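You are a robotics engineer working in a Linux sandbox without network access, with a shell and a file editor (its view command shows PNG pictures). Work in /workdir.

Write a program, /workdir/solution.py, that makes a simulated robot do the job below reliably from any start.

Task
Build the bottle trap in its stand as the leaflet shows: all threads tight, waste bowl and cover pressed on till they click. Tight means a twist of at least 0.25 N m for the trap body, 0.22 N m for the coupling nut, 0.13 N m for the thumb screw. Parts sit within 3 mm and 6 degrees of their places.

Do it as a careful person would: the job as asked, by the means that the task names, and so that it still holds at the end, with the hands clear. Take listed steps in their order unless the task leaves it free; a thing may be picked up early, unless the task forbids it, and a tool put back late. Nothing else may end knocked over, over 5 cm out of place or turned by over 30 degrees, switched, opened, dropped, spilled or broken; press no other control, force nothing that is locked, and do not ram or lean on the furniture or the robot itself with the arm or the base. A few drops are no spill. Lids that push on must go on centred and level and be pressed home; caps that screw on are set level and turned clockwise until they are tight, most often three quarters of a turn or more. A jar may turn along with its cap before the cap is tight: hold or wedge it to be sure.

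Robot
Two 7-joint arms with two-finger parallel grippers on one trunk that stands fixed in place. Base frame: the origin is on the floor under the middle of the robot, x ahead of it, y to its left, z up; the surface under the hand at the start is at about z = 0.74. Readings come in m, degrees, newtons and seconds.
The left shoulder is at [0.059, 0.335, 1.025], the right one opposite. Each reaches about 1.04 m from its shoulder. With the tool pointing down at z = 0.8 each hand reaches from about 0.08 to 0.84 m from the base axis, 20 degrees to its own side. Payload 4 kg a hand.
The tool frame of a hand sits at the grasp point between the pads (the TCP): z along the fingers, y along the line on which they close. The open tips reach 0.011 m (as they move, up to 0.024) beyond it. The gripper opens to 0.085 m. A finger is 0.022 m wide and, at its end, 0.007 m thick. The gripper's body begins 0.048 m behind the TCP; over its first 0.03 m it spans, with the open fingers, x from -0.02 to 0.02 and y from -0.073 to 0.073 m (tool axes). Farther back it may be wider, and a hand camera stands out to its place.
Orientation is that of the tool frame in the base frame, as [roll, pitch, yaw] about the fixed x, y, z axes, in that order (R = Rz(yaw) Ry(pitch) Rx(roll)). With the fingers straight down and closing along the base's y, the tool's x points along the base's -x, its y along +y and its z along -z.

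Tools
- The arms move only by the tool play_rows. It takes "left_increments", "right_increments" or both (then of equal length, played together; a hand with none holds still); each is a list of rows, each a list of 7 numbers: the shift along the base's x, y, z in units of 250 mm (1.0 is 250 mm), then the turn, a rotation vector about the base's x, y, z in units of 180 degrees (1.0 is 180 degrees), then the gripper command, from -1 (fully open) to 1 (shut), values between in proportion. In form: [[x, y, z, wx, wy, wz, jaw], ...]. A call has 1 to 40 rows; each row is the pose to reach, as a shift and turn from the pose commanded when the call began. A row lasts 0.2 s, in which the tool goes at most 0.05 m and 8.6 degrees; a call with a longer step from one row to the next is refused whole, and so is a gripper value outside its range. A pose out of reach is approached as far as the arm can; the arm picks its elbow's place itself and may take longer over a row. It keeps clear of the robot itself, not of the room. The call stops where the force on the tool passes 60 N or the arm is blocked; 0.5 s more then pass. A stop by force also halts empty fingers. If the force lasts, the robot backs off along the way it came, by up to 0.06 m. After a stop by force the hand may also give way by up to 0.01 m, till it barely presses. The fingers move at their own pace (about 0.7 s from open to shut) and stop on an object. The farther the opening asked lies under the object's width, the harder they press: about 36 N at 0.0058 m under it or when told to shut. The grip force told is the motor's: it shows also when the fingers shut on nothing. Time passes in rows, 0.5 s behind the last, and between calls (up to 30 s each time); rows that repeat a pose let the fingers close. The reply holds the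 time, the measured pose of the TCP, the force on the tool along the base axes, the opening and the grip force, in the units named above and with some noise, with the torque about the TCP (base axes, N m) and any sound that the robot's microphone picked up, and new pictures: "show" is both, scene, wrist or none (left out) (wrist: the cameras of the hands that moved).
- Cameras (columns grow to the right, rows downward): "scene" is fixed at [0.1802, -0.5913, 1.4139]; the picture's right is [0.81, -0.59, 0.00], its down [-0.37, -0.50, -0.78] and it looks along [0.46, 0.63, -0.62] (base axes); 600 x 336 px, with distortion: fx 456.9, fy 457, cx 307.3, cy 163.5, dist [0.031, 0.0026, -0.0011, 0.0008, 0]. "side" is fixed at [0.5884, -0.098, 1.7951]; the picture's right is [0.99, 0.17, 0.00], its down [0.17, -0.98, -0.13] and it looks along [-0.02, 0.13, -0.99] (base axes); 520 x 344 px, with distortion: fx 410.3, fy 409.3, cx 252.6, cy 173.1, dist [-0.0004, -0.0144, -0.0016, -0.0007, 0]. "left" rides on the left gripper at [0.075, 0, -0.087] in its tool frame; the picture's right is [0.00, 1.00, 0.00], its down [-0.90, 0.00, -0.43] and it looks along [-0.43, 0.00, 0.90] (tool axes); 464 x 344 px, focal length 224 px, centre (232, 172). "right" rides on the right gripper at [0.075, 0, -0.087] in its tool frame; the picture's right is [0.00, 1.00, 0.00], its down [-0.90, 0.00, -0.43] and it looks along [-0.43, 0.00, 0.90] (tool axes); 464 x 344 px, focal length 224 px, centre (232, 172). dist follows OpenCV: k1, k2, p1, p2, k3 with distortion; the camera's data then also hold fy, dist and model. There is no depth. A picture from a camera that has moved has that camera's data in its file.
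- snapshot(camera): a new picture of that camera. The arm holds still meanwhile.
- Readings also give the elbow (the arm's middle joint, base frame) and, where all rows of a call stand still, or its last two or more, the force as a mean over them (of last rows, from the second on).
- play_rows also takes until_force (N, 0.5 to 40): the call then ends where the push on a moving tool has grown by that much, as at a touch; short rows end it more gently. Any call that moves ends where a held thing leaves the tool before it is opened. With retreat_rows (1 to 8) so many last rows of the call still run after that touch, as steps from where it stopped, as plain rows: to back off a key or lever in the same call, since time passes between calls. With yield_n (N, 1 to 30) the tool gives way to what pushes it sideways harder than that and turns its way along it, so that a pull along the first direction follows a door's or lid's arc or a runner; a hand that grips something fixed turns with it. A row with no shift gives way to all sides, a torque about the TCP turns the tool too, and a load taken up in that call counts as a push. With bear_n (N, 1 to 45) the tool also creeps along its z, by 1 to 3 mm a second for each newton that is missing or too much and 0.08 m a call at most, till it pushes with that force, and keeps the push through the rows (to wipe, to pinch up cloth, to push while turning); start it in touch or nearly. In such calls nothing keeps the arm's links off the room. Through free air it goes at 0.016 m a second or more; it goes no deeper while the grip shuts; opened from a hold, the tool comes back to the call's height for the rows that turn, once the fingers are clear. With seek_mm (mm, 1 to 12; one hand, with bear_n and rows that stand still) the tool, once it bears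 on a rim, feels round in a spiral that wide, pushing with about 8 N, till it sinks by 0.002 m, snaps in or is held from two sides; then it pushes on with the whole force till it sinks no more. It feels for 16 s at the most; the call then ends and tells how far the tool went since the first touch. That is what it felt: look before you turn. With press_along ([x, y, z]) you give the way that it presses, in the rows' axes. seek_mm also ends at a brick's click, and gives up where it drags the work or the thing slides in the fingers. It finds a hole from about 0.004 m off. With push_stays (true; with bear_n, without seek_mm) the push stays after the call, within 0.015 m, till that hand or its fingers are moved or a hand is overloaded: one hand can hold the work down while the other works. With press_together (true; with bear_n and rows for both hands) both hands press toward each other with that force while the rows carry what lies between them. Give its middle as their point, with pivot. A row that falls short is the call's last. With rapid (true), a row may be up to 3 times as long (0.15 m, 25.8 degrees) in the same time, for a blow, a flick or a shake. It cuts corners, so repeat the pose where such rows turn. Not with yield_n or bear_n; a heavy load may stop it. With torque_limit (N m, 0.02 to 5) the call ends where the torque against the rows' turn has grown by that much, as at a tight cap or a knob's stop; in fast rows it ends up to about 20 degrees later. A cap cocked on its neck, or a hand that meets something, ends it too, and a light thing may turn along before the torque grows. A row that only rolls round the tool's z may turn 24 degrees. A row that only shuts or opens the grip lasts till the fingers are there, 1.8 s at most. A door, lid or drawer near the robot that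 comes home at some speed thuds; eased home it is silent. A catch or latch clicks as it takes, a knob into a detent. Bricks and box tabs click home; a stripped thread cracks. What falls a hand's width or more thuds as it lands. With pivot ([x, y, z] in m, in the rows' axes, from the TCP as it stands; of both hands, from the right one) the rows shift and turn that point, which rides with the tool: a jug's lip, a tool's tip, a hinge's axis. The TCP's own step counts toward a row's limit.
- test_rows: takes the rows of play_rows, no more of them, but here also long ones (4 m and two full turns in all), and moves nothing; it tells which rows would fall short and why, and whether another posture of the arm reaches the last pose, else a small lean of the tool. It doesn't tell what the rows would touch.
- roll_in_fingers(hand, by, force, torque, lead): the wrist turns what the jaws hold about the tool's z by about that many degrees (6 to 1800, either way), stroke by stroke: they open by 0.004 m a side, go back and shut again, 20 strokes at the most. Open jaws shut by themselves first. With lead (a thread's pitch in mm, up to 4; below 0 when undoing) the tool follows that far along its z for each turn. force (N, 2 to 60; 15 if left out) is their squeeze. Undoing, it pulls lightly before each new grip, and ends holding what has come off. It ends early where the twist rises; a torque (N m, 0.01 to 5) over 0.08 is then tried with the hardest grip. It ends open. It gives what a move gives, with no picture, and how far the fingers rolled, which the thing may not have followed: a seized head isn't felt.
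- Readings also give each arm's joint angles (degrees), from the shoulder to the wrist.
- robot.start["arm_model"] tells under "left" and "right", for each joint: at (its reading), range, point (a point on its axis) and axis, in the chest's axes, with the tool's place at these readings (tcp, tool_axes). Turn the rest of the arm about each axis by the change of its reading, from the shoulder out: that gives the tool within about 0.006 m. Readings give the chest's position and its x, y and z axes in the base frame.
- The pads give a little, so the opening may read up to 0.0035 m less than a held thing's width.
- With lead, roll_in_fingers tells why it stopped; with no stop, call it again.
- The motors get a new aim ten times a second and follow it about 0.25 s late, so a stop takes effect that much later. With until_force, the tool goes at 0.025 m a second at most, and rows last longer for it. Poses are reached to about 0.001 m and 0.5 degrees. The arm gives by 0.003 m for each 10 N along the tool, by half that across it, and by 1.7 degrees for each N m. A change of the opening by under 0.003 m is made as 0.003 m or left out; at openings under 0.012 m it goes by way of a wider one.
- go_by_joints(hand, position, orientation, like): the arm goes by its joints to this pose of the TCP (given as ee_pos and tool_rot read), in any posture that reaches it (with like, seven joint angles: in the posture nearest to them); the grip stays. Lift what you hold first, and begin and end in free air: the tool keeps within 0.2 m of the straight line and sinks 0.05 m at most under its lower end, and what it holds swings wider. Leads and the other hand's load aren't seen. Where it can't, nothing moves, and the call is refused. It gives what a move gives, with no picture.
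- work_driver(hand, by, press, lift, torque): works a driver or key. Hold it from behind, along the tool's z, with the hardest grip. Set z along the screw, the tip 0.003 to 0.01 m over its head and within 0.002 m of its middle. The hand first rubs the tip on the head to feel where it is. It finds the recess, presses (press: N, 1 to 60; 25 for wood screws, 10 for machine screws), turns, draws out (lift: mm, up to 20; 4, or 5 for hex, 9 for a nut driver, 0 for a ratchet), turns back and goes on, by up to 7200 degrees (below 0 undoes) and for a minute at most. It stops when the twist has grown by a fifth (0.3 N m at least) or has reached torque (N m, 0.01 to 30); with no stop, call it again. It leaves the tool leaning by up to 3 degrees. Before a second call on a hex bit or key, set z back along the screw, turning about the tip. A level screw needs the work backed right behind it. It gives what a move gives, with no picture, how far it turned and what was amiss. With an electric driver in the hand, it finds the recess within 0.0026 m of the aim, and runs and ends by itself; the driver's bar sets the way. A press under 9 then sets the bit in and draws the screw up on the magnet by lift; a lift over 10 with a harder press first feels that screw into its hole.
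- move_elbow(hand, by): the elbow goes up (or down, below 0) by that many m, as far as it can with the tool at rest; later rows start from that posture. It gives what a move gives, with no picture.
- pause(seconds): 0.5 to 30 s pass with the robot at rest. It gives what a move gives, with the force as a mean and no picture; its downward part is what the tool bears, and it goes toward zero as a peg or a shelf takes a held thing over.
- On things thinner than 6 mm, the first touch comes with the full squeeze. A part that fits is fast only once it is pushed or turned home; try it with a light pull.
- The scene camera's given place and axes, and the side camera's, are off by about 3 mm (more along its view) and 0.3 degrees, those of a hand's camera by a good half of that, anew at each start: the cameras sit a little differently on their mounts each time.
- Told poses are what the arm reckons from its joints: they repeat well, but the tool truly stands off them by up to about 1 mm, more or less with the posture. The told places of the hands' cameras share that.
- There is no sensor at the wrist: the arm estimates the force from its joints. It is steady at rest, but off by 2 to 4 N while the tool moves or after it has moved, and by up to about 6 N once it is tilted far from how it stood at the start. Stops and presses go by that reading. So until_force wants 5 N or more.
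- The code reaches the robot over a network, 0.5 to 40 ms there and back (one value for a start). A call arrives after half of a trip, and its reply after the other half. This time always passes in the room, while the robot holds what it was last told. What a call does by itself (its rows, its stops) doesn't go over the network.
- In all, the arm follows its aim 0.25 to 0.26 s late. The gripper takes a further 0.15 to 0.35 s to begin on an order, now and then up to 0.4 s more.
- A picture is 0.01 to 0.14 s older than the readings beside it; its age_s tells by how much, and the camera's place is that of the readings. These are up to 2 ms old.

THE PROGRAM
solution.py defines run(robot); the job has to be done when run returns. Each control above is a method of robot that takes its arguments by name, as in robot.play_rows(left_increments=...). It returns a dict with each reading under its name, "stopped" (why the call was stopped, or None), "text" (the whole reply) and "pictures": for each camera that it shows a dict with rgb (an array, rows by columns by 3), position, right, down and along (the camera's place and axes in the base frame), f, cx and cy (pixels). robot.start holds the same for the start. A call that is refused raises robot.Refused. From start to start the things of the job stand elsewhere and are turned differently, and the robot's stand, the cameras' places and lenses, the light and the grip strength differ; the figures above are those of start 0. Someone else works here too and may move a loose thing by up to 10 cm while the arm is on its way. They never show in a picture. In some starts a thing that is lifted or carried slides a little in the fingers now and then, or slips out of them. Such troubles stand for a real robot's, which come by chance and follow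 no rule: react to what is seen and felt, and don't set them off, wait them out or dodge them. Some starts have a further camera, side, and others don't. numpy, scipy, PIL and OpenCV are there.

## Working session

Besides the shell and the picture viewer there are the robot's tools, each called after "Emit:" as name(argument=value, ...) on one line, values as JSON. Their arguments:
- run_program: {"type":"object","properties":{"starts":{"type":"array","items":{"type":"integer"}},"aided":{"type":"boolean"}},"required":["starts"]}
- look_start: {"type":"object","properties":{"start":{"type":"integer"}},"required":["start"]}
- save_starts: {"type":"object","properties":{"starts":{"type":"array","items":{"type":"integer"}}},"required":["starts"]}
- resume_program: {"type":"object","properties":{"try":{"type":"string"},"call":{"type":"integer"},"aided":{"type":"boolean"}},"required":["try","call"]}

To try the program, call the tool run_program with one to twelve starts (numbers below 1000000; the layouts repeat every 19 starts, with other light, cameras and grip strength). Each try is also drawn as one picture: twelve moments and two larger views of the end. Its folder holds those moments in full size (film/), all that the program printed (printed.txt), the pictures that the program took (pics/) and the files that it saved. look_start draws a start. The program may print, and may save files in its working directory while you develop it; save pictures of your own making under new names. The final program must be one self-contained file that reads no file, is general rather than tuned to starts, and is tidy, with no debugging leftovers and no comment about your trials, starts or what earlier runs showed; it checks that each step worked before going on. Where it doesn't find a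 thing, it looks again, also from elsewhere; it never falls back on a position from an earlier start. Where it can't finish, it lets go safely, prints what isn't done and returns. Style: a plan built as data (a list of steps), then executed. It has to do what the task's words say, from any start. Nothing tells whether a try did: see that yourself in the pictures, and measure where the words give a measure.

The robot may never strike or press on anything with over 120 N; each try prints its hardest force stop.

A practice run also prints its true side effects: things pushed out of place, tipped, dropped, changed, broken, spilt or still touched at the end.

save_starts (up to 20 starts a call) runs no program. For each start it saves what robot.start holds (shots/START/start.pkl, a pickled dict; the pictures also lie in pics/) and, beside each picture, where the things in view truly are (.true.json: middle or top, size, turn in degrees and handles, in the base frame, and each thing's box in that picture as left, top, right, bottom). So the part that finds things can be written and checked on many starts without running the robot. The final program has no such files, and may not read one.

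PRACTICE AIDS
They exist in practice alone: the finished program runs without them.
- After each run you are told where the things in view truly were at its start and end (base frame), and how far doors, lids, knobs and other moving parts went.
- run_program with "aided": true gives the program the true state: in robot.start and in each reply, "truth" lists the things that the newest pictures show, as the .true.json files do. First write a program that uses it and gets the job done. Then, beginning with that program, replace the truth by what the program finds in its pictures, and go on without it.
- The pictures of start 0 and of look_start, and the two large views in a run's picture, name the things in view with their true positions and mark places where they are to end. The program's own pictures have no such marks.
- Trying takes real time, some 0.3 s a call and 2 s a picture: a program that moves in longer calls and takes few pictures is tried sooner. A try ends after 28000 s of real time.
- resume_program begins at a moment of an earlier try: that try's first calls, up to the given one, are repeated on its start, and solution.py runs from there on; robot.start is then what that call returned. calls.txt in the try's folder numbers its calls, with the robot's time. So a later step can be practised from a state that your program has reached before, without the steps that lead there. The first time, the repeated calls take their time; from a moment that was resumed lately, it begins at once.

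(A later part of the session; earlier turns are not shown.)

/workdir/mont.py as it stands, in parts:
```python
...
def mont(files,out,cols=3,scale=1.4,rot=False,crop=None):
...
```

```bash
cd /workdir; ls runs/073_start163/pics | grep png | tr '\n' ' '; echo; sed -n 190,330p runs/073_start163/calls.txt | tr '\n' ';'; cat mont.py; cat log.py | head -120
```

```text
000_left.png 000_right.png 000_scene.png 000_side.png 003_left.png 006_right.png 013_left.png 017_left.png 021_left.png 026_left.png 033_right.png 037_right.png 040_right.png 045_right.png 065_right.png 069_right.png 075_left.png 078_left.png 083_left.png 086_left.png 096_right.png 099_right.png 117_right.png 132_right.png 135_right.png 138_right.png 156_right.png 171_right.png 175_left.png 179_left.png 191_left.png 196_left.png 211_left.png 216_left.png 220_left.png 244_right.png 248_right.png 254_right.png 263_left.png 266_left.png 288_left.png 298_left.png 301_left.png 304_left.png 308_left.png 314_right.png 317_right.png 347_right.png 352_right.png 356_right.png 360_left.png 363_left.png 366_left.png 371_left.png 375_left.png 378_left.png 382_left.png 386_left.png 392_right.png 395_right.png 398_right.png 402_right.png 407_left.png 410_left.png 413_left.png 417_left.png 422_right.png 425_right.png 428_right.png 432_right.png 439_right.png 443_right.png 448_right.png 452_left.png 455_left.png 460_left.png 464_left.png 467_left.png 470_left.png 475_left.png 479_left.png 483_right.png 487_right.png 490_right.png 494_right.png 498_left.png 502_left.png 505_left.png 509_left.png 514_right.png 517_right.png 521_right.png 525_right.png 
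190 300.3 s play_rows;191 302.4 s play_rows;192 303.4 s pause;193 303.4 s snapshot;194 306.9 s pause;195 310.4 s play_rows;196 311.3 s play_rows;197 312.3 s pause;198 316.6 s play_rows;199 319.6 s play_rows;200 320.3 s play_rows;201 321.0 s play_rows;202 321.7 s play_rows;203 322.4 s play_rows;204 323.1 s play_rows;205 324.0 s play_rows;206 324.7 s play_rows;207 326.0 s play_rows;208 328.1 s play_rows;209 330.2 s play_rows;210 331.3 s play_rows;211 332.4 s play_rows;212 336.0 s play_rows;213 337.1 s play_rows;214 338.1 s pause;215 338.1 s snapshot;216 341.7 s play_rows;217 342.8 s play_rows;218 343.8 s pause;219 343.8 s snapshot;220 347.5 s play_rows;221 348.7 s move_elbow;222 349.9 s play_rows;223 350.9 s pause;224 350.9 s snapshot;225 384.6 s play_rows;226 385.3 s play_rows;227 389.0 s play_rows;228 393.3 s play_rows;229 396.8 s play_rows;230 398.3 s play_rows;231 399.3 s pause;232 399.3 s snapshot;233 400.4 s play_rows;234 401.4 s pause;235 401.4 s snapshot;236 402.2 s play_rows;237 403.0 s play_rows;238 403.7 s play_rows;239 404.4 s play_rows;240 405.1 s play_rows;241 405.8 s play_rows;242 406.8 s play_rows;243 409.6 s play_rows;244 410.3 s play_rows;245 411.0 s play_rows;246 411.7 s play_rows;247 412.4 s play_rows;248 413.1 s play_rows;249 413.8 s play_rows;250 414.6 s play_rows;251 416.4 s play_rows;252 417.9 s play_rows;253 421.6 s play_rows;254 423.3 s play_rows;255 424.3 s pause;256 424.3 s snapshot;257 426.4 s play_rows;258 429.1 s play_rows;259 429.8 s play_rows;260 430.9 s play_rows;261 432.2 s play_rows;262 435.7 s play_rows;263 436.8 s move_elbow;264 437.8 s pause;265 437.8 s snapshot;266 440.9 s play_rows;267 441.9 s pause;268 441.9 s snapshot;269 444.9 s play_rows;270 445.9 s pause;271 445.9 s snapshot;272 449.0 s play_rows;273 450.4 s move_elbow;274 451.4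 s pause;275 451.5 s snapshot;276 480.6 s play_rows;277 484.1 s play_rows;278 487.2 s play_rows;279 488.2 s pause;280 488.2 s snapshot;281 489.4 s play_rows;282 490.4 s pause;283 490.4 s snapshot;284 491.3 s play_rows;285 492.0 s play_rows;286 492.7 s play_rows;287 493.5 s play_rows;288 494.2 s play_rows;289 495.0 s play_rows;290 495.7 s play_rows;291 498.8 s play_rows;292 499.5 s play_rows;293 500.2 s play_rows;294 500.9 s play_rows;295 501.8 s play_rows;296 502.5 s play_rows;297 503.2 s play_rows;298 503.9 s play_rows;299 506.0 s play_rows;300 507.3 s play_rows;301 511.3 s play_rows;302 513.8 s play_rows;303 514.8 s pause;304 515.8 s pause;305 516.7 s play_rows;306 517.8 s play_rows;307 522.1 s play_rows;308 523.1 s play_rows;309 527.5 s play_rows;310 529.1 s move_elbow;311 530.1 s pause;312 530.1 s snapshot;313 534.4 s play_rows;314 535.1 s play_rows;315 536.1 s pause;316 536.1 s snapshot;317 539.7 s play_rows;318 540.4 s play_rows;319 541.4 s pause;320 541.4 s snapshot;321 548.4 s play_rows;322 552.4 s play_rows;323 553.4 s pause;324 553.4 s snapshot;325 556.6 s play_rows;326 557.6 s pause;327 557.6 s snapshot;328 560.5 s play_rows;329 561.5 s pause;330 561.5 s snapshot;import sys,cv2,numpy as np,glob,os
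def mont(files,out,cols=3,scale=1.4,rot=False,crop=None):
    ims=[]
    for f in files:
        im=cv2.imread(f)
        if crop: im=im[crop[1]:crop[3],crop[0]:crop[2]]
        if rot: im=im[::-1,::-1].copy()
        im=cv2.resize(im,None,fx=scale,fy=scale,interpolation=cv2.INTER_CUBIC)
        cv2.putText(im,os.path.basename(f)[:-4],(3,16),0,0.55,(0,255,255),2)
        ims.append(im)
    h=max(i.shape[0] for i in ims);w=max(i.shape[1] for i in ims)
    ims=[cv2.copyMakeBorder(i,0,h-i.shape[0],0,w-i.shape[1],0) for i in ims]
    while len(ims)%cols: ims.append(np.zeros_like(ims[0]))
    cv2.imwrite(out,np.vstack([np.hstack(ims[i:i+cols]) for i in range(0,len(ims),cols)]))
# ---- dev logging
import pickle,time,traceback,sys
np.set_printoptions(suppress=True,precision=2,linewidth=220)
TRUTH={};LOG=open('log.txt','w');CLK=[0,0];VIEWS=[];DEPTH=[0]
def log(*a): print('%4d %6.1f'%(CLK[1],CLK[0]),'  '*DEPTH[0],*a,file=LOG,flush=True)
class Spy:
    def __init__(s,r):
        s._r=r;s.start=r.start;s.Refused=r.Refused
        for t in r.start.get('truth') or []: TRUTH[t['name']]=t
    def __getattr__(s,n):
        f=getattr(s._r,n)
        def g(**k):
            o=f(**k);CLK[1]+=1;CLK[0]=o.get('clock',CLK[0])
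            for t in o.get('truth') or []: TRUTH[t['name']]=t
            ex=[l for l in o.get('text','').split('\n') if l.startswith('heard')]
            if o.get('stopped') or ex or n=='move_elbow': log('!',n,str(o.get('stopped'))[:110],*ex)
            return o
        return g
def mm(P): return np.round(P[:3,3]*1000,1)
def tstr(it):
    t=TRUTH.get({'stand':'trap stand'}.get(it.name,it.name))
    if not t: return ''
    c=np.array(t['centre'])
    if it is BODY and t['tilt']<20: c=c-turn(EZ,t['yaw'])[:,0]*0.02
    return 'TRUE %s yaw %s tilt %s z %s'%(np.round(c[:2]*1000),t['yaw'],t['tilt'],t['foot_top_z'])
def pstr(P): return '%s yaw %.1f tilt %.1f'%(mm(P),heading(P[:3,0]),angle_between(P[:3,2],EZ))
def hstr(h): return '%s %s F%s T%s w %.1f g %.0f'%(h.side[0],mm(h.pose),h.force,h.torque,h.width*1000,h.reply[h.side+'_grasp_force'])
def wrapm(cls,name,before=None,after=None):
    f=getattr(cls,name)
    def g(*a,**k):
        if before: log(name,before(*a,**k))
        DEPTH[0]+=1
        try: r=f(*a,**k)
        finally: DEPTH[0]-=1
        if after:
            m=after(r,*a,**k)
            if m: log(name+':',m)
        return r
    setattr(cls,name,g)
LAST={}
_track,_agree,_fit=track,agreement,fit
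def track(item,*a,**k):
    r=_track(item,*a,**k);LAST[item.name]=r;return r
def agreement(item,*a,**k):
    r=_agree(item,*a,**k);LAST['score']=r;return r
def fit(*a,**k):
    r=_fit(*a,**k);LAST['fit']=r;return r
def _look(r,h):
    VIEWS.append(dict(side=h.side,call=CLK[1],rgb=np.uint8(h.robot._last['rgb']) if 0 else None,told=r.told,tool=r.tool,w=r.opening,mount=h.mount,tint=h.tint,f=r.focal,c=r.centre,truth=dict(TRUTH),
      held=h.held and h.held.name,in_hand=h.in_hand,poses={i.name:p for i,p in BUILDER[0].scene.poses.items()} if BUILDER[0].scene else {},stand=BUILDER[0].scene and BUILDER[0].scene.stand,board=BUILDER[0].scene and BUILDER[0].scene.board))
    return ''
BUILDER=[None]
wrapm(Handler,'__init__',after=lambda r,s,rb:BUILDER.__setitem__(0,s))
wrapm(Arm,'look',after=_look)
wrapm(Handler,'survey',after=lambda r,s:'\n'+'\n'.join('      %-14s %.2f %s %s'%(i.name,s.scene.scores[i],pstr(p),tstr(i)) for i,p in s.scene.poses.items())+'\n stand '+pstr(s.scene.stand)+tstr(STAND))
wrapm(Handler,'feel_board',after=lambda r,s,h,v:'%s %.2f'%(h.side,h.correction[2]*1000))
wrapm(Handler,'search',before=lambda s,i:[x.name for x in i],after=lambda r,s,i:[(x.name,pstr(s.scene.poses[x]),tstr(x)) for x in i])
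wrapm(Handler,'confirm',after=lambda r,s,v,i,**k:'%.2f/%.2f %s %s'%(LAST.get(i.name,[0])[0],s.scene.scores[i],pstr(s.scene.poses[i]),tstr(i)))
wrapm(Handler,'pick',before=lambda s,i,w:'%s %s pitch %.0f w %.0f cost %.1f posture %s -> %s'%(i.name,w.hand.side,angle_between(w.grasp.tool[:3,2],-EZ),w.grasp.width*1000,w.cost,np.array(w.hand.posture(s.scene.poses[i]@w.grasp.tool)),np.array(w.hand.posture(w.goal@w.grasp.tool))))
wrapm(Handler,'check_held',before=None,after=lambda r,s,h,v:'in hand %s axis %s | %s %s'%(mm(h.in_hand),h.in_hand[:3,2]*57.3,pstr(v.tool@h.in_hand),tstr(h.held)))
wrapm(Handler,'let_go',before=lambda s,h,p=None:' part '+pstr(h.pose@h.in_hand))
wrapm(Arm,'settle',after=lambda r,h,g:SET.append((CLK[1],gap(h.pose,g)[0]*1000)));SET=[]
wrapm(Handler,'carry_low',after=lambda r,s,h,g:'%s %s from axis %.0f'%(r,mm(h.load),np.linalg.norm((h.load-s.scene.stand)[:2,3])*1000))
wrapm(Handler,'turn_over',before=lambda s,i:'#### '+i.name)
wrapm(Handler,'shove',before=lambda s,i:'#### '+i.name,after=lambda r,s,i:'#### '+str(r))
wrapm(Builder,'level_ring',before=lambda *a:'')
wrapm(Handler,'relocate',before=lambda s,i,*a,**k:(i.name,k))
wrapm(Arm,'feel',after=lambda r,h,g,*a,**k:(r or h.held) and '%s %s goal %s %s'%(r,hstr(h),mm(g),'foot %.1f'%((h.pose@h.in_hand)[2,3]*1000) if h.held else ''))
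wrapm(Builder,'find_tower',after=lambda r,s,g,v=None,o=():v and 'shown %.2f stand %.2f yaw %.1f/%s | %s %.2f %s %s'%(v[0].shown(STAND,r,[*s.scene.others(),*o]),LAST.get('stand',[0])[0],heading(r[:3,0]),TRUTH.get('trap stand',{}).get('yaw'),g.name,_agree(g,LAST['fit'],v,[*s.scene.others(g),*o])[0],pstr(LAST['fit']),tstr(g)))
wrapm(Builder,'inspect',after=lambda r,s,h,i:'%s %.2f %s vs %s %s'%(r,LAST['score'][0],pstr(LAST['fit']),mm(s.scene.poses[i]),tstr(i)))
wrapm(Builder,'stroke',after=lambda r,s,h,st:'twist %.2f left %.0f %s yaw %.1f'%(r,s.degrees_left(st),hstr(h),heading(h.pose[:3,0])))
wrapm(Builder,'examine',after=lambda r,s,h,st:'%s %.2f/%.2f %s %s'%(st.part in s.scene.built,LAST['score'][0],s.scene.scores[st.part],pstr(s.scene.poses[st.part]) if st.part in s.scene.poses else 'ABSENT',tstr(st.part)))
wrapm(Builder,'recover',before=lambda s,st,t:'#### '+repr(t))
wrapm(Builder,'put_away',before=lambda s,h:h.held.name)
wrapm(Arm,'grip',after=lambda r,h,i,w:i not in BUILDER[0].scene.built and hstr(h))
STATES={}
def snap(b,st):
    sc=b.scene;nm=lambda d:{i.name:v for i,v in d.items()}
    STATES[CLK[1]]=dict(step=[i for i,s in enumerate(PLAN) if s is st][0],board=sc.board,stand=sc.stand,poses=nm(sc.poses),scores=nm(sc.scores),built=[i.name for i in sc.built],backdrop=np.float16(sc.backdrop),last=nm(b.last_seen),
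        hands=[{k:getattr(h,k) for k in ('correction','mount','tint','aim','opening','clicked','held_width')} for h in b.hands],start={k:v for k,v in START[0].items() if k not in('pictures','truth','text')})
    return '==== '+st.part.name
def restore(b,S):
    BY={p.name:p for p in PARTS};nm=lambda d:{BY[i]:v for i,v in d.items()}
    sc=b.scene=Scene(S['board'],S['stand']);sc.poses,sc.scores,sc.built,sc.backdrop,b.last_seen=nm(S['poses']),nm(S['scores']),[BY[n] for n in S['built']],np.float64(S['backdrop']),nm(S['last'])
    for h,d in zip(b.hands,S['hands']): h.__dict__.update(d)
START=[None];RESUME=None
_follow=Arm.follow
def follow(h,poses):
    try: _follow(h,poses)
    except Trouble as e:
        k=int(np.argmin([gap(h.pose,p)[0] for p in poses]))
        log('SHORT',hstr(h),'near',k,len(poses),mm(poses[k]),'gap',np.array(gap(h.pose,poses[k]))*(1000,1),'posture',np.array(h.posture(poses[k])),'last',mm(poses[-1]),np.array(h.posture(poses[-1])),'q',h.joints,'elbow',h.elbow,'z',h.pose[:3,2],[l for l in h.reply['text'].split('\n') if not l.startswith(('clock','left','right','chest','truth'))][:3]);raise
Arm.follow=follow
wrapm(Builder,'bear_and_roll',after=lambda r,s,h,st,p,pc:'push %.0f left %.0f %s %s'%(p*1000,s.degrees_left(st),hstr(h),tyaw(h,'thumb screw','waste strainer','waste bowl') if p>0.005 else ''))
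wrapm(Builder,'bears_twist',after=lambda r,s,h,st:str(r))
wrapm(Builder,'wring',before=lambda s,st:str(tyaw(s.hands[0],'thumb screw','waste strainer','waste bowl')))
PLAN=[replace(st,skill=Builder.wring) if st.skill.__name__=='wring' else st for st in PLAN]
def tyaw(hand,*names):
    if not TRUTH: return ''
    o=hand.robot.snapshot(camera='scene')
    return [TRUTH[n]['yaw'] for n in names]
for n in ('place','press','screw','wring'):
    old=getattr(Builder,n);wrapm(Builder,n,before=snap);getattr(Builder,n).__name__=n
    PLAN=[replace(st,skill=getattr(Builder,n)) if st.skill is old else st for st in PLAN]
_run=run
def run(robot):
    global PLAN
    try:
        if RESUME:
            o=robot.pause(seconds=0.5);robot.start.update({**RESUME['start'],**o});PLAN0=PLAN
            def survey(b): restore(b,RESUME);[h.rest() for h in b.hands]
            Handler.survey=survey;_snap=RESUME['step']
            for i in range(_snap): PLAN[i]=replace(PLAN[i],skill=lambda *a:None)
        START[0]=robot.start;_run(Spy(robot))
    except Exception as e:
        log(traceback.format_exc());print('EXC',repr(e))
    finally: log('settle',np.round([e for _,e in SET],1));pickle.dump(VIEWS,open('views.pkl','wb'));pickle.dump(STATES,open('states.pkl','wb'))
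```

```bash
cd /workdir; cat src/f_arm.py; cat src/c_hand.py
```

```text
# ---------------------------------------------------------------- arms

class Trouble(Exception):
    """Something did not go as planned; the step may be tried again."""


class Arm:
    """One arm: its readings, a model of its reach with the elbow up, and its moves."""

    ROLL_LIMIT, BEND_RANGE = 150.0, (28.0, 112.0)

    def __init__(self, robot, side):
        self.robot, self.side = robot, side
        start, model = robot.start, robot.start["arm_model"][side]
        chest = frame(np.transpose(start["chest axes"]), start["chest position"])
        joints = apply(chest, [model["point"][i] for i in (1, 3, 5)] + [model["tcp"]])
        self.shoulder, self.outward = joints[0], np.sign(joints[0][1])
        self.upper, self.fore, self.hand = np.linalg.norm(np.diff(joints, axis=0), axis=1)
        self.longest = self.upper + self.fore - 8 * MM
        self.roll_sign = np.sign(np.dot(model["axis"][6], model["tool_axes"][2]))
        self.correction, self.mount, self.tint = np.zeros(3), np.eye(4), None
        self.held, self.in_hand, self.held_width, self.clicked = None, None, 0.0, False
        self.read(start)
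        self.aim, self.opening = self.pose, FULL_OPENING

    def read(self, reply):
        value = {key[len(self.side) + 1:]: np.array(v) for key, v in reply.items() if key.startswith(self.side)}
        rot = Rotation.from_euler("xyz", value["tool_rot"], degrees=True).as_matrix()
        self.pose = frame(rot, value["ee_pos"] + self.correction)
        self.force, self.torque, self.joints = value["force"], value["ft_torque"], value["joint angles"]
        self.width, self.elbow = float(value["width"]), value["elbow"]
        heard = " ".join(line for line in reply.get("text", "").splitlines() if line.startswith("heard"))
        self.clicked |= "snap" in heard or "click" in heard
        self.reply = reply

    def correct(self, offset):
        """Takes it that the hand truly stands this far from where it was thought to."""
        self.correction = self.correction + offset
        self.pose, self.aim = shift(*offset) @ self.pose, shift(*offset) @ self.aim

    def rest(self):
        self.read(self.robot.pause(seconds=0.5))

    def look(self):
        self.rest()
        picture = self.robot.snapshot(camera=self.side)["pictures"][self.side]
        picture = {**picture, "position": picture["position"] + self.correction}
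        return View(picture, self.pose, self.width, self.mount, self.tint)

    @property
    def load(self):
        """The pose of the held part."""
        return self.pose @ self.in_hand

    def cloud(self):
        """Points on the hand and on what it holds, in the tool's frame."""
        held = [apply(self.in_hand, self.held.shape.cloud[::3])] if self.held else []
        return np.concatenate([hand_cloud(self.held_width if self.held else self.opening), *held])

    def posture(self, pose):
        """Distance from shoulder to wrist, and the wrist's bend and roll, at this pose or at each of a stack."""
        span = pose[..., :3, 3] - self.hand * pose[..., :3, 2] - self.shoulder
        stretch, along = np.linalg.norm(span, axis=-1, keepdims=True), unit(span)
        foot = np.clip((self.upper ** 2 - self.fore ** 2 + stretch ** 2) / (2 * stretch), -self.upper, self.upper)
        forearm = span - foot * along - np.sqrt(self.upper ** 2 - foot ** 2) * unit(EZ - along[..., 2:] * along)
        x, y, z = np.einsum("...i,...ij->j...", forearm, pose[..., :3, :3])
        return np.linalg.norm(span, axis=-1), np.degrees(np.arctan2(np.hypot(x, y), z)), -np.degrees(np.arctan2(y, x))

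    def effort(self, pose):
        """How awkward the pose, or each of a stack, is for this arm; infinite if it is out of reach."""
        stretch, bend, roll = self.posture(pose)
        reached = ((0.36 < stretch) & (stretch <= self.longest) & (abs(roll) < self.ROLL_LIMIT)
                   & (self.BEND_RANGE[0] < bend) & (bend < self.BEND_RANGE[1]))
        strain = (roll / 120) ** 4 + 3 * stretch + 12 * np.maximum(stretch - self.longest + 0.05, 0)
        return strain + np.where(reached, 0, np.inf)

    def rolled(self, pose, roll):
        """The pose, brought within reach and with the wrist rolled this far from its middle."""
        pose = self.leaned(pose)
        return pose @ frame(turn(EZ, roll - self.posture(pose)[2]))

    def leaned(self, pose):
        """The pose, leaned away from the shoulder by as little as brings it within reach."""
        hinge = unit(np.cross(pose[:3, 2], pose[:3, 3] - self.shoulder))
        for _ in range(40):
            stretch, bend, _ = self.posture(pose)
            excess = max(np.degrees((stretch - self.longest) / self.hand), (bend - self.BEND_RANGE[1]) / 2 - 1)
            if excess <= 0:
                break
            pose = turned_about(pose, pose[:3, 3], turn(hinge, excess + 0.02))
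        return pose

    def rows(self, start, poses):
        jaw, spin = 1 - 2 * self.opening / FULL_OPENING, np.zeros(3)
        for pose in poses:
            short = rotation_vector(pose[:3, :3] @ start[:3, :3].T)
            spin = min(short, short - 360 * unit(short), key=lambda option: np.linalg.norm(option - spin))
            yield [*((pose[:3, 3] - start[:3, 3]) / 0.25).tolist(), *(spin / 180).tolist(), float(jaw)]

    def play(self, poses, **options):
        """Goes through the poses, one a row; returns why it stopped early, or None."""
        for first in range(0, len(poses), 36):
            batch = poses[first:first + 36]
            self.read(self.robot.play_rows(**{self.side + "_increments": list(self.rows(self.aim, batch))}, **options))
            stopped = self.reply["stopped"]
            self.aim = self.pose if stopped else batch[-1]
            if stopped and "left the tool" in stopped and self.held:
                raise Trouble(f"the {self.held.name} has left the fingers")
            if stopped:
                return stopped
        return None

    def follow(self, poses):
        """Goes through the poses in free air and checks that the hand arrives with what it holds."""
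        while poses:
            poses = self.line(self.aim, poses[0], 0.049) + poses[1:]
            batch, poses = poses[:15], poses[15:]
            stopped = self.play(batch)
            if stopped and "left the tool" in stopped:
                nearest = np.argmin([np.dot(gap(self.pose, pose), (200, 1)) for pose in batch])
                poses = batch[nearest:] + poses
                continue
            distance, angle = gap(self.pose, self.aim)
            if distance > 1.5 * MM or angle > 1:
                self.aim = self.pose
            if stopped or distance > 10 * MM or angle > 3:
                raise Trouble(f"the {self.side} hand did not arrive ({stopped or 'it fell short'})")
            if len(batch) > 4:
                self.raise_elbow()

    def raise_elbow(self):
        """Rolling the wrist swings the elbow aside; this brings it back up."""
        along = unit(self.pose[:3, 3] - self.hand * self.pose[:3, 2] - self.shoulder)
        if angle_between(np.cross(along, self.elbow - self.shoulder), np.cross(along, EZ)) > 18:
            self.read(self.robot.move_elbow(hand=self.side, by=0.25))

    def ease_wrist(self):
        """Rolls the wrist back if it has come up to its stop."""
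        if abs(self.joints[6]) > self.ROLL_LIMIT + 20:
            self.roll(-45 * np.sign(self.roll_sign * self.joints[6]), 8)

    def unwind(self):
        """Turns a shoulder or a wrist back that has spun round on the way; the hand has to be in free air."""
        if abs(self.joints[0]) > 110 or self.joints[5] < 0:
            angles = Rotation.from_matrix(self.aim[:3, :3]).as_euler("xyz", degrees=True)
            like = [0, 20, 0, 90, 0, 70, float(self.roll_sign * self.posture(self.aim)[2])]
            self.read(self.robot.go_by_joints(hand=self.side, position=(self.aim[:3, 3] - self.correction).tolist(),
                                              orientation=angles.tolist(), like=like))
            self.aim = self.pose

    def line(self, start, end, step=0.04):
        distance, angle = gap(start, end)
        count = int(np.ceil(max(distance / step, angle / 8, 1)))
        return [blend(start, end, (i + 1) / count) for i in range(count)]

    def swing(self, start, end):
        """A straight path on which the wrist rolls the way that keeps it off its stop."""
        now = self.roll_sign * self.joints[6]
        first, last = now + wrap(self.posture(start)[2] - now), self.posture(end)[2]
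        level = start.copy()
        level[:3, 3] = end[:3, 3]
        hinge = np.cross(start[:3, 2], end[:3, 2])
        level[:3, :3] = turn(unit(hinge), angle_between(start[:3, 2], end[:3, 2])) @ start[:3, :3]
        count, path = int(max(gap(start, level)[0] / 0.04, (gap(start, level)[1] + abs(last - first)) / 7.5)) + 1, []
        for share in np.arange(1, count) / count:
            pose = self.leaned(blend(start, level, share))
            path.append(pose @ frame(turn(EZ, first + share * (last - first) - self.posture(pose)[2])))
        return [pose for a, b in zip([start] + path, path + [end]) for pose in self.line(a, b, 0.048)]

    def move(self, goal, step=0.04):
        self.follow(self.line(self.aim, goal, step))

    def settle(self, goal):
        """Goes to a pose near by and corrects what is left by the readings."""
        self.move(goal)
        tried = 0.0
        for _ in range(6):
            distance, angle = gap(self.pose, goal)
            tried += distance / 2
            if distance < 0.35 * MM and angle < 0.25 or tried > 4 * MM:
                break
            self.aim = blend(goal, self.pose, 0.5)
            self.play([goal])

    def feel(self, goal, force=7.0, step=2.5 * MM):
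        """Goes slowly toward the goal; returns whether it met something on the way."""
        stopped = self.play(self.line(self.aim, goal, step), until_force=force)
        if stopped and "left the tool" in stopped:
            return self.feel(goal, force, step)
        return bool(stopped)

    def roll(self, degrees, step, **options):
        """Rolls the tool round its own axis; returns why it stopped early, or None."""
        angles = np.linspace(0, degrees, int(np.ceil(abs(degrees) / step)) + 1)[1:]
        return self.play([self.aim @ frame(turn(EZ, angle)) for angle in angles], **options)

    def rise(self, height, step=0.04):
        self.move(self.leaned(shift(z=height) @ self.aim), step)

    def set_opening(self, opening):
        self.opening = float(np.clip(opening, 0, FULL_OPENING))
        return self.play([self.aim])

    def grip(self, item, width):
        self.set_opening(0)
        self.held_width = width
        if abs(self.width - width) > 4 * MM:
            raise Trouble(f"the fingers missed the {item.name}")

    def holds(self):
        return self.held is not None and abs(self.width - self.held_width) < 4.5 * MM
# ---------------------------------------------------------------- the hand (tool frame)

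FULL_OPENING, PAD_HALF_WIDTH, JAW_ROOM = 0.085, 11 * MM, 10 * MM
DOWN = np.diag([-1.0, 1.0, -1.0])
HAND_BULK = Shape(Box((-45, -76, -360), (98, 76, -25)))


def tip_reach(opening):
    """How far the finger tips reach beyond the tool's origin at this opening."""
    sine = 0.643 - (FULL_OPENING - opening) / 2 / 0.05715
    return 0.011 + 0.05715 * (np.sqrt(1 - sine ** 2) - 0.766)


def tool_rotation(yaw, pitch=0.0):
    """Fingers down, camera opposite to the yaw heading; the pitch swings the fingers toward that heading."""
    return turn(EZ, yaw) @ turn(EY, -pitch) @ DOWN


def hand_boxes(opening):
    """Boxes that enclose the hand and the wrist; the first two are the pads."""
    y, z = opening / 2 / MM, tip_reach(opening) / MM
    fingers = [(11, y, y + 7, z - 37.5, z), (8, y, y + 15, z - 10, z - 4), (8, y, y + 19, z - 17, z - 10),
               (12, y, y + 25, z - 26, z - 17), (18, y, y + 33, z - 45, z - 26),
               (20, max(y - 8, 0), min(y + 45, 76), z - 62, z - 42), (20, 0, 76, -92, z - 60)]
    boxes = [Box((-x, min(s * y0, s * y1), z0), (x, max(s * y0, s * y1), z1))
             for x, y0, y1, z0, z1 in fingers for s in (-1, 1)]
    return boxes + [Box((-20, -42, -100), (20, 42, -48)), Box((-55, -20, -121), (-30, 20, -81)),
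                    Box((62, -25, -115), (98, 25, -81)), Box((38, -20, -125), (75, 20, -100)),
                    Box((35, -45, -177), (85, 45, -128)), Box((-42, -42, -360), (42, 42, -97))]


@lru_cache
def hand_cloud(opening):
    """Points on the hand, closer together on the fingers."""
    return np.concatenate([box.surface((5 if i < 10 else 12) * MM) for i, box in enumerate(hand_boxes(opening))])


@dataclass(frozen=True, eq=False)
class Grasp:
    """A way to hold a part: the tool's pose in the part's frame, the width between the pads, and its drawback."""

    tool: np.ndarray
    width: float
    cost: float = 0.0

    @property
    def opening(self):
        return self.width + JAW_ROOM


def clasp(width, grip, spin=0.0, pitch=0.0, deepest=np.inf):
    """A grasp across a part's axis, with the pads' lowest corner at the grip height, at most so deep past the axis."""
    cosine, sine, reach = np.cos(np.radians(pitch)), np.sin(np.radians(abs(pitch))), tip_reach(width)
    past_axis = min(max(PAD_HALF_WIDTH * (2 * cosine - max(0, 1 - abs(pitch) / 30)), 10 * MM), deepest)
    along = (past_axis - reach * sine - PAD_HALF_WIDTH * abs(cosine)) * np.sign(pitch)
    tool = frame(tool_rotation(0, pitch), (along, 0, grip + reach * cosine + PAD_HALF_WIDTH * sine))
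    return Grasp(frame(turn(EZ, spin)) @ tool, width)


def pinch(width, grip, spin, pitch, aside=0.0, roll=0.0):
    """A grasp with the middle of the finger tips at the grip height, this far aside from the part's axis."""
    tips = frame(turn(EX, roll) @ tool_rotation(0, pitch), (0, aside, grip))
    return Grasp(frame(turn(EZ, spin)) @ tips @ shift(z=-tip_reach(width)), width)


def end_pinch(length, spin, past_axis, aside, side):
    """A grasp with a finger on each end of a part, coming from the side that lies opposite to the spin heading."""
    tips = frame(np.transpose([side * EY, side * EZ, EX]), (past_axis, aside, length / 2))
    return Grasp(frame(turn(EZ, spin)) @ tips @ shift(z=-tip_reach(length)), length)


def wall_pinch(ring, grip, spin, pitch, side, roll=0.0):
    """A grasp with one finger inside the ring; the flat pad bridges the inner curve."""
    outer, inner = ring.shape.solids[0].outline[[0, 4], 0]
    width = outer - np.sqrt(inner ** 2 - PAD_HALF_WIDTH ** 2)
    return pinch(width, grip, spin, pitch, side * (outer - width / 2), roll)
```

```bash
cd /workdir; python -c "
from mont import mont
p='runs/073_start163/pics/'
mont([p+n+'.png' for n in '244_right 248_right 254_right 263_left 288_left 298_left 301_left 314_right 317_right'.split()],'v/a.png',3,1.0)
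mont([p+n+'.png' for n in '347_right 352_right 356_right 360_left 363_left 366_left 371_left 375_left 378_left'.split()],'v/b.png',3,1.0)
"; grep -n -i "left the" -r runs/073_start163/calls.txt | head; cat lib.py | head -60
```

```text
import glob as _g
for _f in sorted(_g.glob('/workdir/src/*.py')): exec(compile(open(_f).read(),_f,'exec'))
import json,pickle,time
np.set_printoptions(suppress=True,precision=3,linewidth=220)
BYNAME={p.name:p for p in PARTS};BYNAME['trap stand']=STAND;BYNAME['trap parts board']=BOARD
def truth_of(s):
    d={}
    for f in _g.glob(f'/workdir/shots/{s%19}/pics/*.true.json'):
        for t in json.load(open(f))['things']: d[t['name']]=t
    return d
def true_pose(t):
    it=BYNAME[t['name']];c=np.array(t['centre'])
    if it is BOARD: return frame(turn(EZ,t['yaw']+90),[c[0],c[1],t['foot_top_z'][0]+0.016])
    if it is STAND: return frame(turn(EZ,t['yaw']+90),[c[0],c[1],t['foot_top_z'][0]])
    if t['tilt']>20: return None
    R=turn(EZ,t['yaw']+(90 if it is CUP else 0))
    if it is BODY: c=c-R[:,0]*0.02
    return frame(R,[c[0],c[1],t['foot_top_z'][0]])
def load005(s):
    D=pickle.load(open(f'/workdir/runs/005_start{s}/views.pkl','rb'))
    return D['truth'],[(v['side'],v['tag'],View(v['pic'],frame(v['R'],v['p']),v['w'],np.eye(4))) for v in D['views']]
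def drawon(view,items,scale=2,crop=None,mask=False):
    im=np.clip(view.raw[:,:,::-1],0,255).astype(np.uint8)
    if mask: im[~view.free]=im[~view.free]//2+np.array([60,0,0],np.uint8)
    im=cv2.resize(im,None,fx=scale,fy=scale,interpolation=cv2.INTER_CUBIC)
    for sh,P in items:
        uv=view.project(apply(P,view.outline(sh,P,pixels=5/scale)[0]))
        for q in (uv+0.5)*scale-0.5: cv2.circle(im,(int(round(q[0])),int(round(q[1]))),0 if scale<2.5 else 1,(255,0,255),-1)
    if crop is not None: im=im[int(crop[1]*scale):int(crop[3]*scale),int(crop[0]*scale):int(crop[2]*scale)]
    return im[::-1,::-1].copy()
def grid(ims,cols,out='/workdir/v/a.png'):
    h=max(i.shape[0] for i in ims);w=max(i.shape[1] for i in ims)
    ims=[cv2.copyMakeBorder(i,0,h-i.shape[0],0,w-i.shape[1],0) for i in ims]
    while len(ims)%cols: ims.append(np.zeros_like(ims[0]))
    cv2.imwrite(out,np.vstack([np.hstack(ims[i:i+cols]) for i in range(0,len(ims),cols)]))
def six(P): return np.r_[P[:3,3]*1000,rotation_vector(P[:3,:3])]
def loadv(path):
    D=pickle.load(open(_g.glob(f'/workdir/runs/{path}/views.pkl')[0],'rb'))
    return D['truth'],[(v['side'],v['tag'],View(v['pic'],frame(v['R'],v['p']),v['w'],np.eye(4))) for v in D['views']]
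def loadrun(run):
    d=(_g.glob(f'/workdir/runs/{run}/')+_g.glob(f'/workdir/runs/{run}*/'))[0];V=pickle.load(open(d+'views.pkl','rb'))
    fs=[f for f in sorted(_g.glob(d+'pics/*.png'),key=lambda f:int(f.split('/')[-1].split('_')[0])) if not f.split('/')[-1].startswith('000_') and 'scene' not in f]
    assert len(fs)==len(V),(len(fs),len(V))
    for v,f in zip(V,fs): v['file']=f
    return V
def mkview(v):
    t=v['told'];pic=dict(rgb=cv2.imread(v['file'])[:,:,::-1],right=t[:3,0],down=t[:3,1],along=t[:3,2],position=t[:3,3],f=v['f'],cx=v['c'][0]+0.5,cy=v['c'][1]+0.5)
    return View(pic,v['tool'],v['w'],v['mount'],v['tint'])
def others_of(v,*wo): return [(BYNAME[n].shape,p) for n,p in v['poses'].items() if n not in [i.name for i in wo]]
def around(view,point,half=60):
    u=view.project(np.array(point));u=np.clip(u,half,view.size-half);return (u[0]-half,u[1]-half,u[0]+half,u[1]+half)
def rundir(s): return _g.glob(f'/workdir/runs/04[56]_start{s}/')[0]
class FakeRobot:
    def __init__(s,start): s.start=start
def load_scene(s):
    D=pickle.load(open(rundir(s)+'scene.pkl','rb'))
    b=Builder(FakeRobot(D['start']));sc=Scene(D['board'],D['stand']);sc.backdrop=D['backdrop']
    sc.poses={BYNAME[n]:p for n,p in D['poses'].items()};sc.scores={BYNAME[n]:p for n,p in D['scores'].items()};b.scene=sc
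    return b
def survey_views(run):
```

View /workdir/v/a.png

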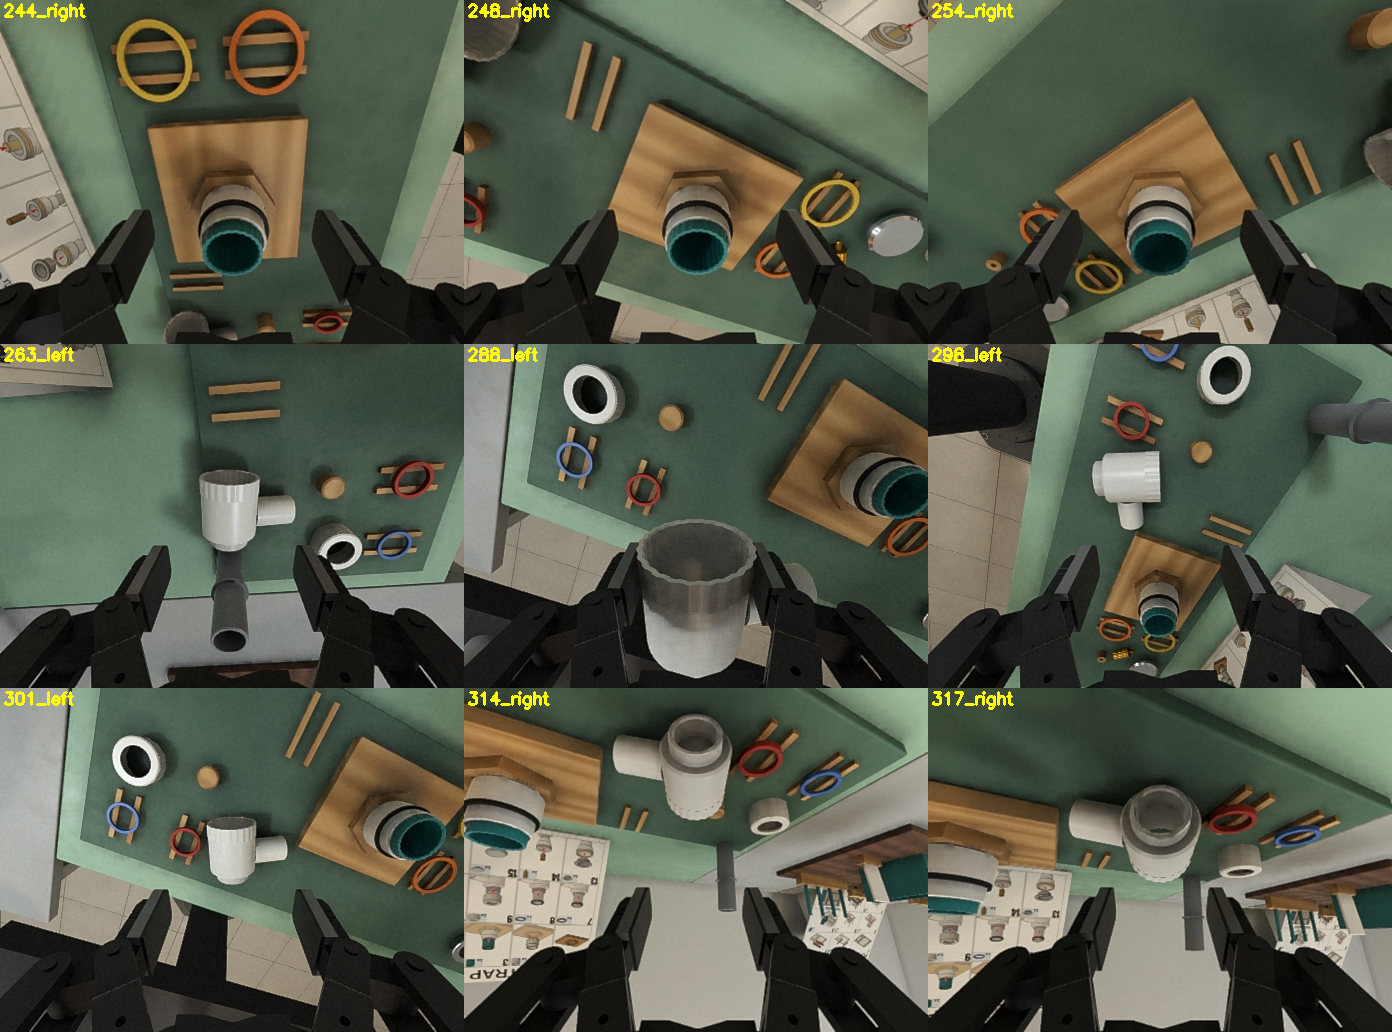

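View /workdir/v/b.png

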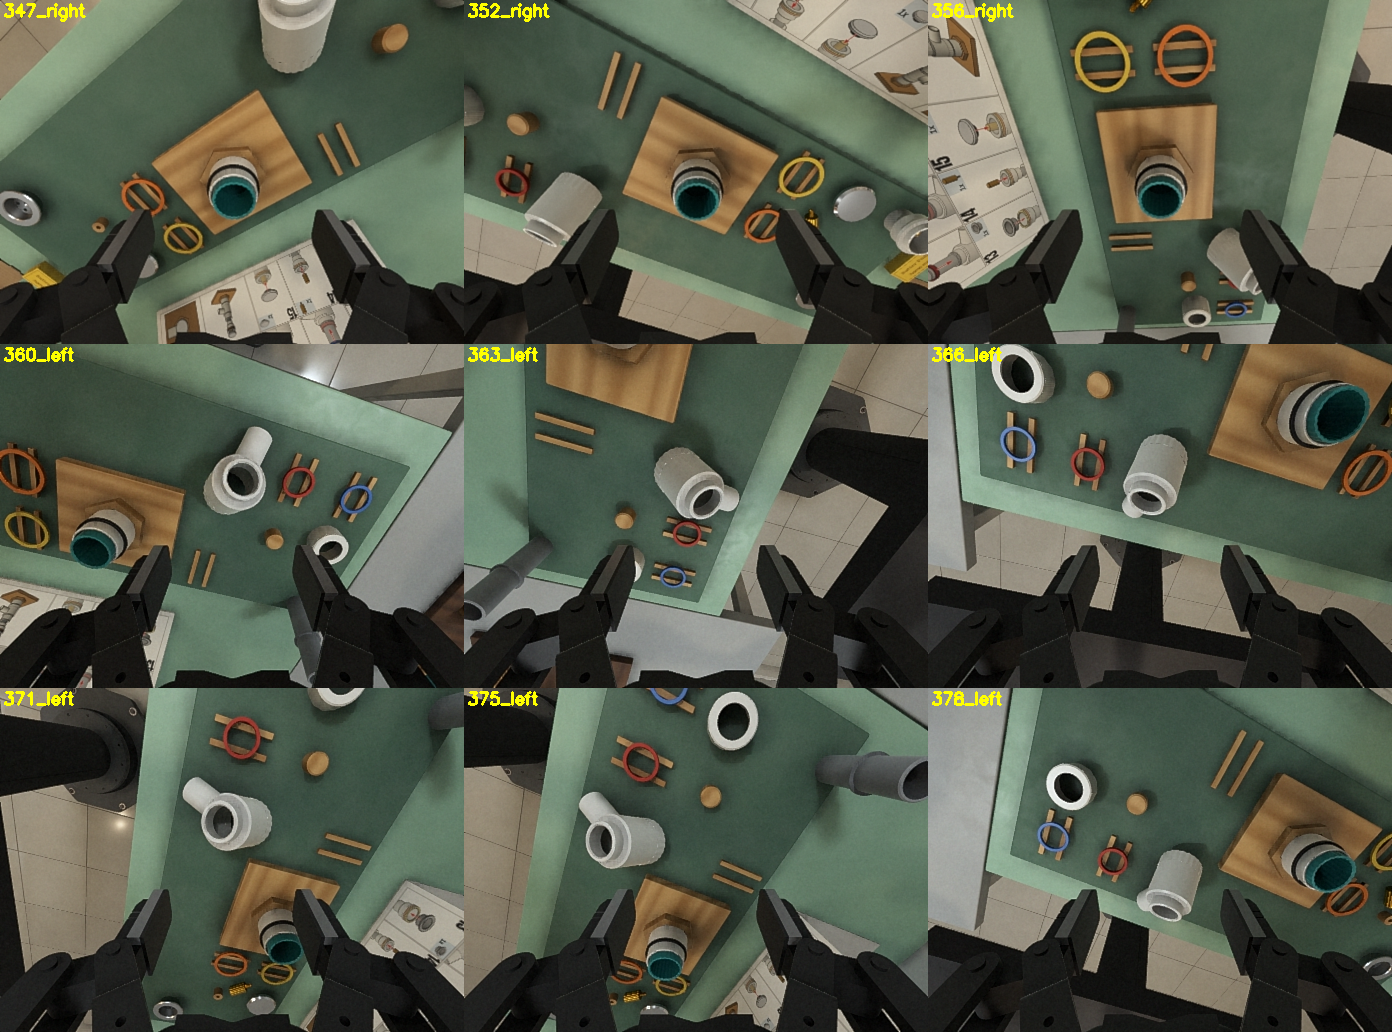

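```bash
cd /workdir; sed -n 60,236p src/a_geom.py; sed -n 60,120p lib.py
```

```text
def wrap(degrees, period=360.0):
    return (degrees + period / 2) % period - period / 2


def turned_about(pose, point, rot):
    return frame(rot, point - rot @ point) @ pose


def blend(start, end, share):
    rot = Rotation.from_rotvec(rotation_vector(end[:3, :3] @ start[:3, :3].T) * share, degrees=True).as_matrix()
    return frame(rot @ start[:3, :3], start[:3, 3] + share * (end[:3, 3] - start[:3, 3]))


def gap(a, b):
    """Distance and angle between two poses."""
    return np.linalg.norm(a[:3, 3] - b[:3, 3]), np.linalg.norm(rotation_vector(a[:3, :3] @ b[:3, :3].T))


# ---------------------------------------------------------------- shapes

class Solid:
    """A turned solid, or a regular prism, from its counter-clockwise (radius, height) outline in mm."""

    CELL = 0.25 * MM

    def __init__(self, outline, sides=0, pose=np.eye(4)):
        self.outline = np.array(outline, float) * MM
        self.sides, self.pose, self.to_local = sides, pose, np.linalg.inv(pose)
        cells = np.round(self.outline / self.CELL).astype(np.int32) + 8
        cells[cells[:, 0] == 8, 0] = 0
        section = np.zeros(cells.max(0)[::-1] + 8, np.uint8)
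        cv2.fillPoly(section, [cells], 1)
        self.section = cv2.erode(section, np.ones((4, 4), np.uint8)).astype(bool)

    def contains(self, points):
        x, y, z = np.moveaxis(apply(self.to_local, points), -1, 0)
        radius = np.hypot(x, y)
        if self.sides:
            step = 2 * np.pi / self.sides
            radius = radius * np.cos((np.arctan2(y, x) + step / 2) % step - step / 2)
        rows, cols = self.section.shape
        return self.section[np.clip((z / self.CELL + 8.5).astype(int), 0, rows - 1),
                            np.minimum((radius / self.CELL + 8.5).astype(int), cols - 1)]

    def ring(self, radius, height, angles):
        if self.sides:
            step = 2 * np.pi / self.sides
            facing = np.round(angles / step) * step
            radius = radius / np.cos(angles - facing)
        else:
            facing = angles
        flat = np.zeros_like(angles)
        return (np.stack([radius * np.cos(angles), radius * np.sin(angles), flat + height], -1),
                np.stack([-np.sin(facing), np.cos(facing), flat], -1))

    def edges(self, eye, spacing):
        """Points and tangents of the creases and of the outline as seen from the eye."""
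        ex, ey, ez = apply(self.to_local, eye)
        found = []
        for (r0, z0), (r1, z1) in zip(self.outline, np.roll(self.outline, -1, 0)):
            if r0 > 0:
                count = max(8, int(2 * np.pi * r0 / spacing))
                found.append(self.ring(r0, z0, (np.arange(count) + 0.5) * 2 * np.pi / count))
            if z1 - z0 < 2.4 * MM or min(r0, r1) <= 0:
                continue
            if self.sides:
                angles = (np.arange(self.sides) + 0.5) * 2 * np.pi / self.sides
            else:
                cosine = (r0 + (r1 - r0) / (z1 - z0) * (ez - z0)) / max(np.hypot(ex, ey), 1e-9)
                if abs(cosine) >= 1:
                    continue
                angles = np.arctan2(ey, ex) + np.arccos(cosine) * np.array([-1, 1])
            count = max(1, int((z1 - z0) / spacing))
            share = (np.arange(count)[:, None] + 0.5) / count
            for low, high in zip(self.ring(r0, z0, angles)[0], self.ring(r1, z1, angles)[0]):
                found.append((low + share * (high - low), np.tile(unit(high - low), (count, 1))))
        points, tangents = (np.concatenate(column) for column in zip(*found))
        return apply(self.pose, points), tangents @ self.pose[:3, :3].T

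    def surface(self, spacing):
        points = []
        for start, end in zip(self.outline, np.roll(self.outline, -1, 0)):
            count = max(1, int(round(np.linalg.norm(end - start) / spacing)))
            for radius, height in start + (end - start) * np.arange(count)[:, None] / count:
                around = max(1, int(np.ceil(2 * np.pi * radius / spacing)))
                points.append(self.ring(radius, height, np.arange(around) * 2 * np.pi / around)[0])
        return apply(self.pose, np.concatenate(points))


class Hoop(Solid):
    """A ring with a well rounded section, from its radii and its height in mm."""

    def __init__(self, inner, outer, height):
        self.middle, self.half = np.array([[outer + inner, height], [outer - inner, height]]) / 2
        super().__init__(self.farthest(np.array([turn(EZ, angle)[:2, 0] for angle in range(0, 360, 45)])))

    def farthest(self, directions):
        """The points of the section that lie farthest out in these directions."""
        along = unit(directions * self.half).round(6)
        return self.middle + self.half * np.sign(along) * np.abs(along) ** 0.55

    def edges(self, eye, spacing):
        angles = np.linspace(0, 2 * np.pi, max(8, int(2 * np.pi * self.middle[0] * MM / spacing)), endpoint=False)
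        sight = np.c_[eye[0] * np.cos(angles) + eye[1] * np.sin(angles), 0 * angles + eye[2]] / MM - self.middle
        normals = sight[:, ::-1] * (1, -1)
        return self.ring(*self.farthest(np.concatenate([normals, -normals])).T * MM, np.tile(angles, 2))


class Box:
    """A box between two corners given in mm."""

    def __init__(self, low, high):
        self.low, self.high = np.array(low, float) * MM, np.array(high, float) * MM

    def contains(self, points):
        return np.all((points > self.low + 0.3 * MM) & (points < self.high - 0.3 * MM), -1)

    def edges(self, eye, spacing):
        points, tangents = [], []
        for axis in range(3):
            count = max(1, int((self.high - self.low)[axis] / spacing))
            for corner in itertools.product(*[(self.low[i], self.high[i]) if i != axis else (0,) for i in range(3)]):
                along = self.low[axis] + (self.high - self.low)[axis] * (np.arange(count) + 0.5) / count
                points.append(np.array(corner) + along[:, None] * np.eye(3)[axis])
                tangents.append(np.tile(np.eye(3)[axis], (count, 1)))
        return np.concatenate(points), np.concatenate(tangents)

    def surface(self, spacing):
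        ticks = [np.linspace(a, b, int(np.ceil((b - a) / spacing)) + 1) for a, b in zip(self.low, self.high)]
        points = np.stack(np.meshgrid(*ticks), -1).reshape(-1, 3)
        return points[~self.contains(points)]


class Shape:
    """A union of solids."""

    def __init__(self, *solids):
        self.solids = solids
        self.cloud = np.concatenate([solid.surface(4 * MM) for solid in solids])
        self.middle = (self.cloud.min(0) + self.cloud.max(0)) / 2
        self.reach = np.linalg.norm(self.cloud - self.middle, axis=1).max()
        self.samples = self.cloud[np.linspace(0, len(self.cloud) - 1, 97).astype(int)]

    def contains(self, points):
        return np.any([solid.contains(points) for solid in self.solids], 0)

    def hides(self, points, eye, step=1.0 * MM):
        """Which points lie behind this shape as seen from the eye, all in the shape's frame."""
        hidden = np.zeros(len(points), bool)
        rays = unit(eye - points)
        nearest = np.sum((self.middle - points) * rays, 1)
        chord = self.reach ** 2 - np.sum((self.middle - points) ** 2, 1) + nearest ** 2
        close = (chord > 0) & (nearest + np.sqrt(np.abs(chord)) > 0)
        if close.any():
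            first = np.maximum(nearest - np.sqrt(np.abs(chord)), 0.6 * MM)[close]
            length = (nearest + np.sqrt(np.abs(chord)))[close] - first
            travel = first[:, None] + np.arange(0, max(length.max(), step), step)
            samples = points[close, None] + travel[..., None] * rays[close, None]
            hidden[close] = self.contains(samples.astype(np.float32)).any(1)
        return hidden

    def visible_edges(self, eye, spacing):
        points, tangents = (np.concatenate(column) for column in zip(*[s.edges(eye, spacing) for s in self.solids]))
        seen = ~self.hides(points, eye)
        return points[seen], tangents[seen]

    def settled(self, down):
        """The pose in which the shape comes to rest at height 0 when it is set down this way round."""
        arms, basis = self.cloud - self.cloud.mean(0), np.eye(3)[np.abs(down) < 0.5]
        if not down[2]:
            simplex = [[0.05, 0.05], [-0.05, 0.05], [0, -0.05]]
            lean = optimize.minimize(lambda lean: (arms @ unit(down + lean @ basis)).max(), [0, 0],
                                     method="Nelder-Mead", options={"initial_simplex": simplex}).x
            down = unit(down + lean @ basis)
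        rot = turn(unit(np.cross(down, -EZ)) if down[2] < 1 else EX, angle_between(down, -EZ))
        return frame(rot, -EZ * (self.cloud @ rot[2]).min())
def survey_views(run):
    V=loadrun(run)[:10];views={'left':[],'right':[]}
    for v in V: views[v['side']].append(mkview({**v,'mount':np.eye(4),'tint':None}))
    return V,views
def recal(run):
    V,views=survey_views(run);board,stand=V[-1]['board'],V[-1]['stand'];board,stand=V[2]['board'],V[2]['stand'];found=[];mounts={}
    for side in views:
        mounts[side],poses=calibrate(views[side],[(BOARD.shape,board),(STAND.shape,stand)]);found.append(poses)
    board,stand=(blend(*pair,0.5) for pair in zip(*found))
    return V,views,mounts,found,Scene(board,stand)
def runof(s): return rundir(s).split('/')[-2]
def resurvey(s):
    V,views=survey_views(runof(s));b=load_scene(s);b.scene=Scene(V[2]['board'],V[2]['stand'])
    b.find_board=lambda:{h:views[h.side][:1] for h in b.hands}
    b.look_round=lambda h,p:views[h.side][1:]
    b.feel_board=lambda *a:None
    b.search=lambda items:print('MISSING',[i.name for i in items])
    b.survey();return b,V,views
```

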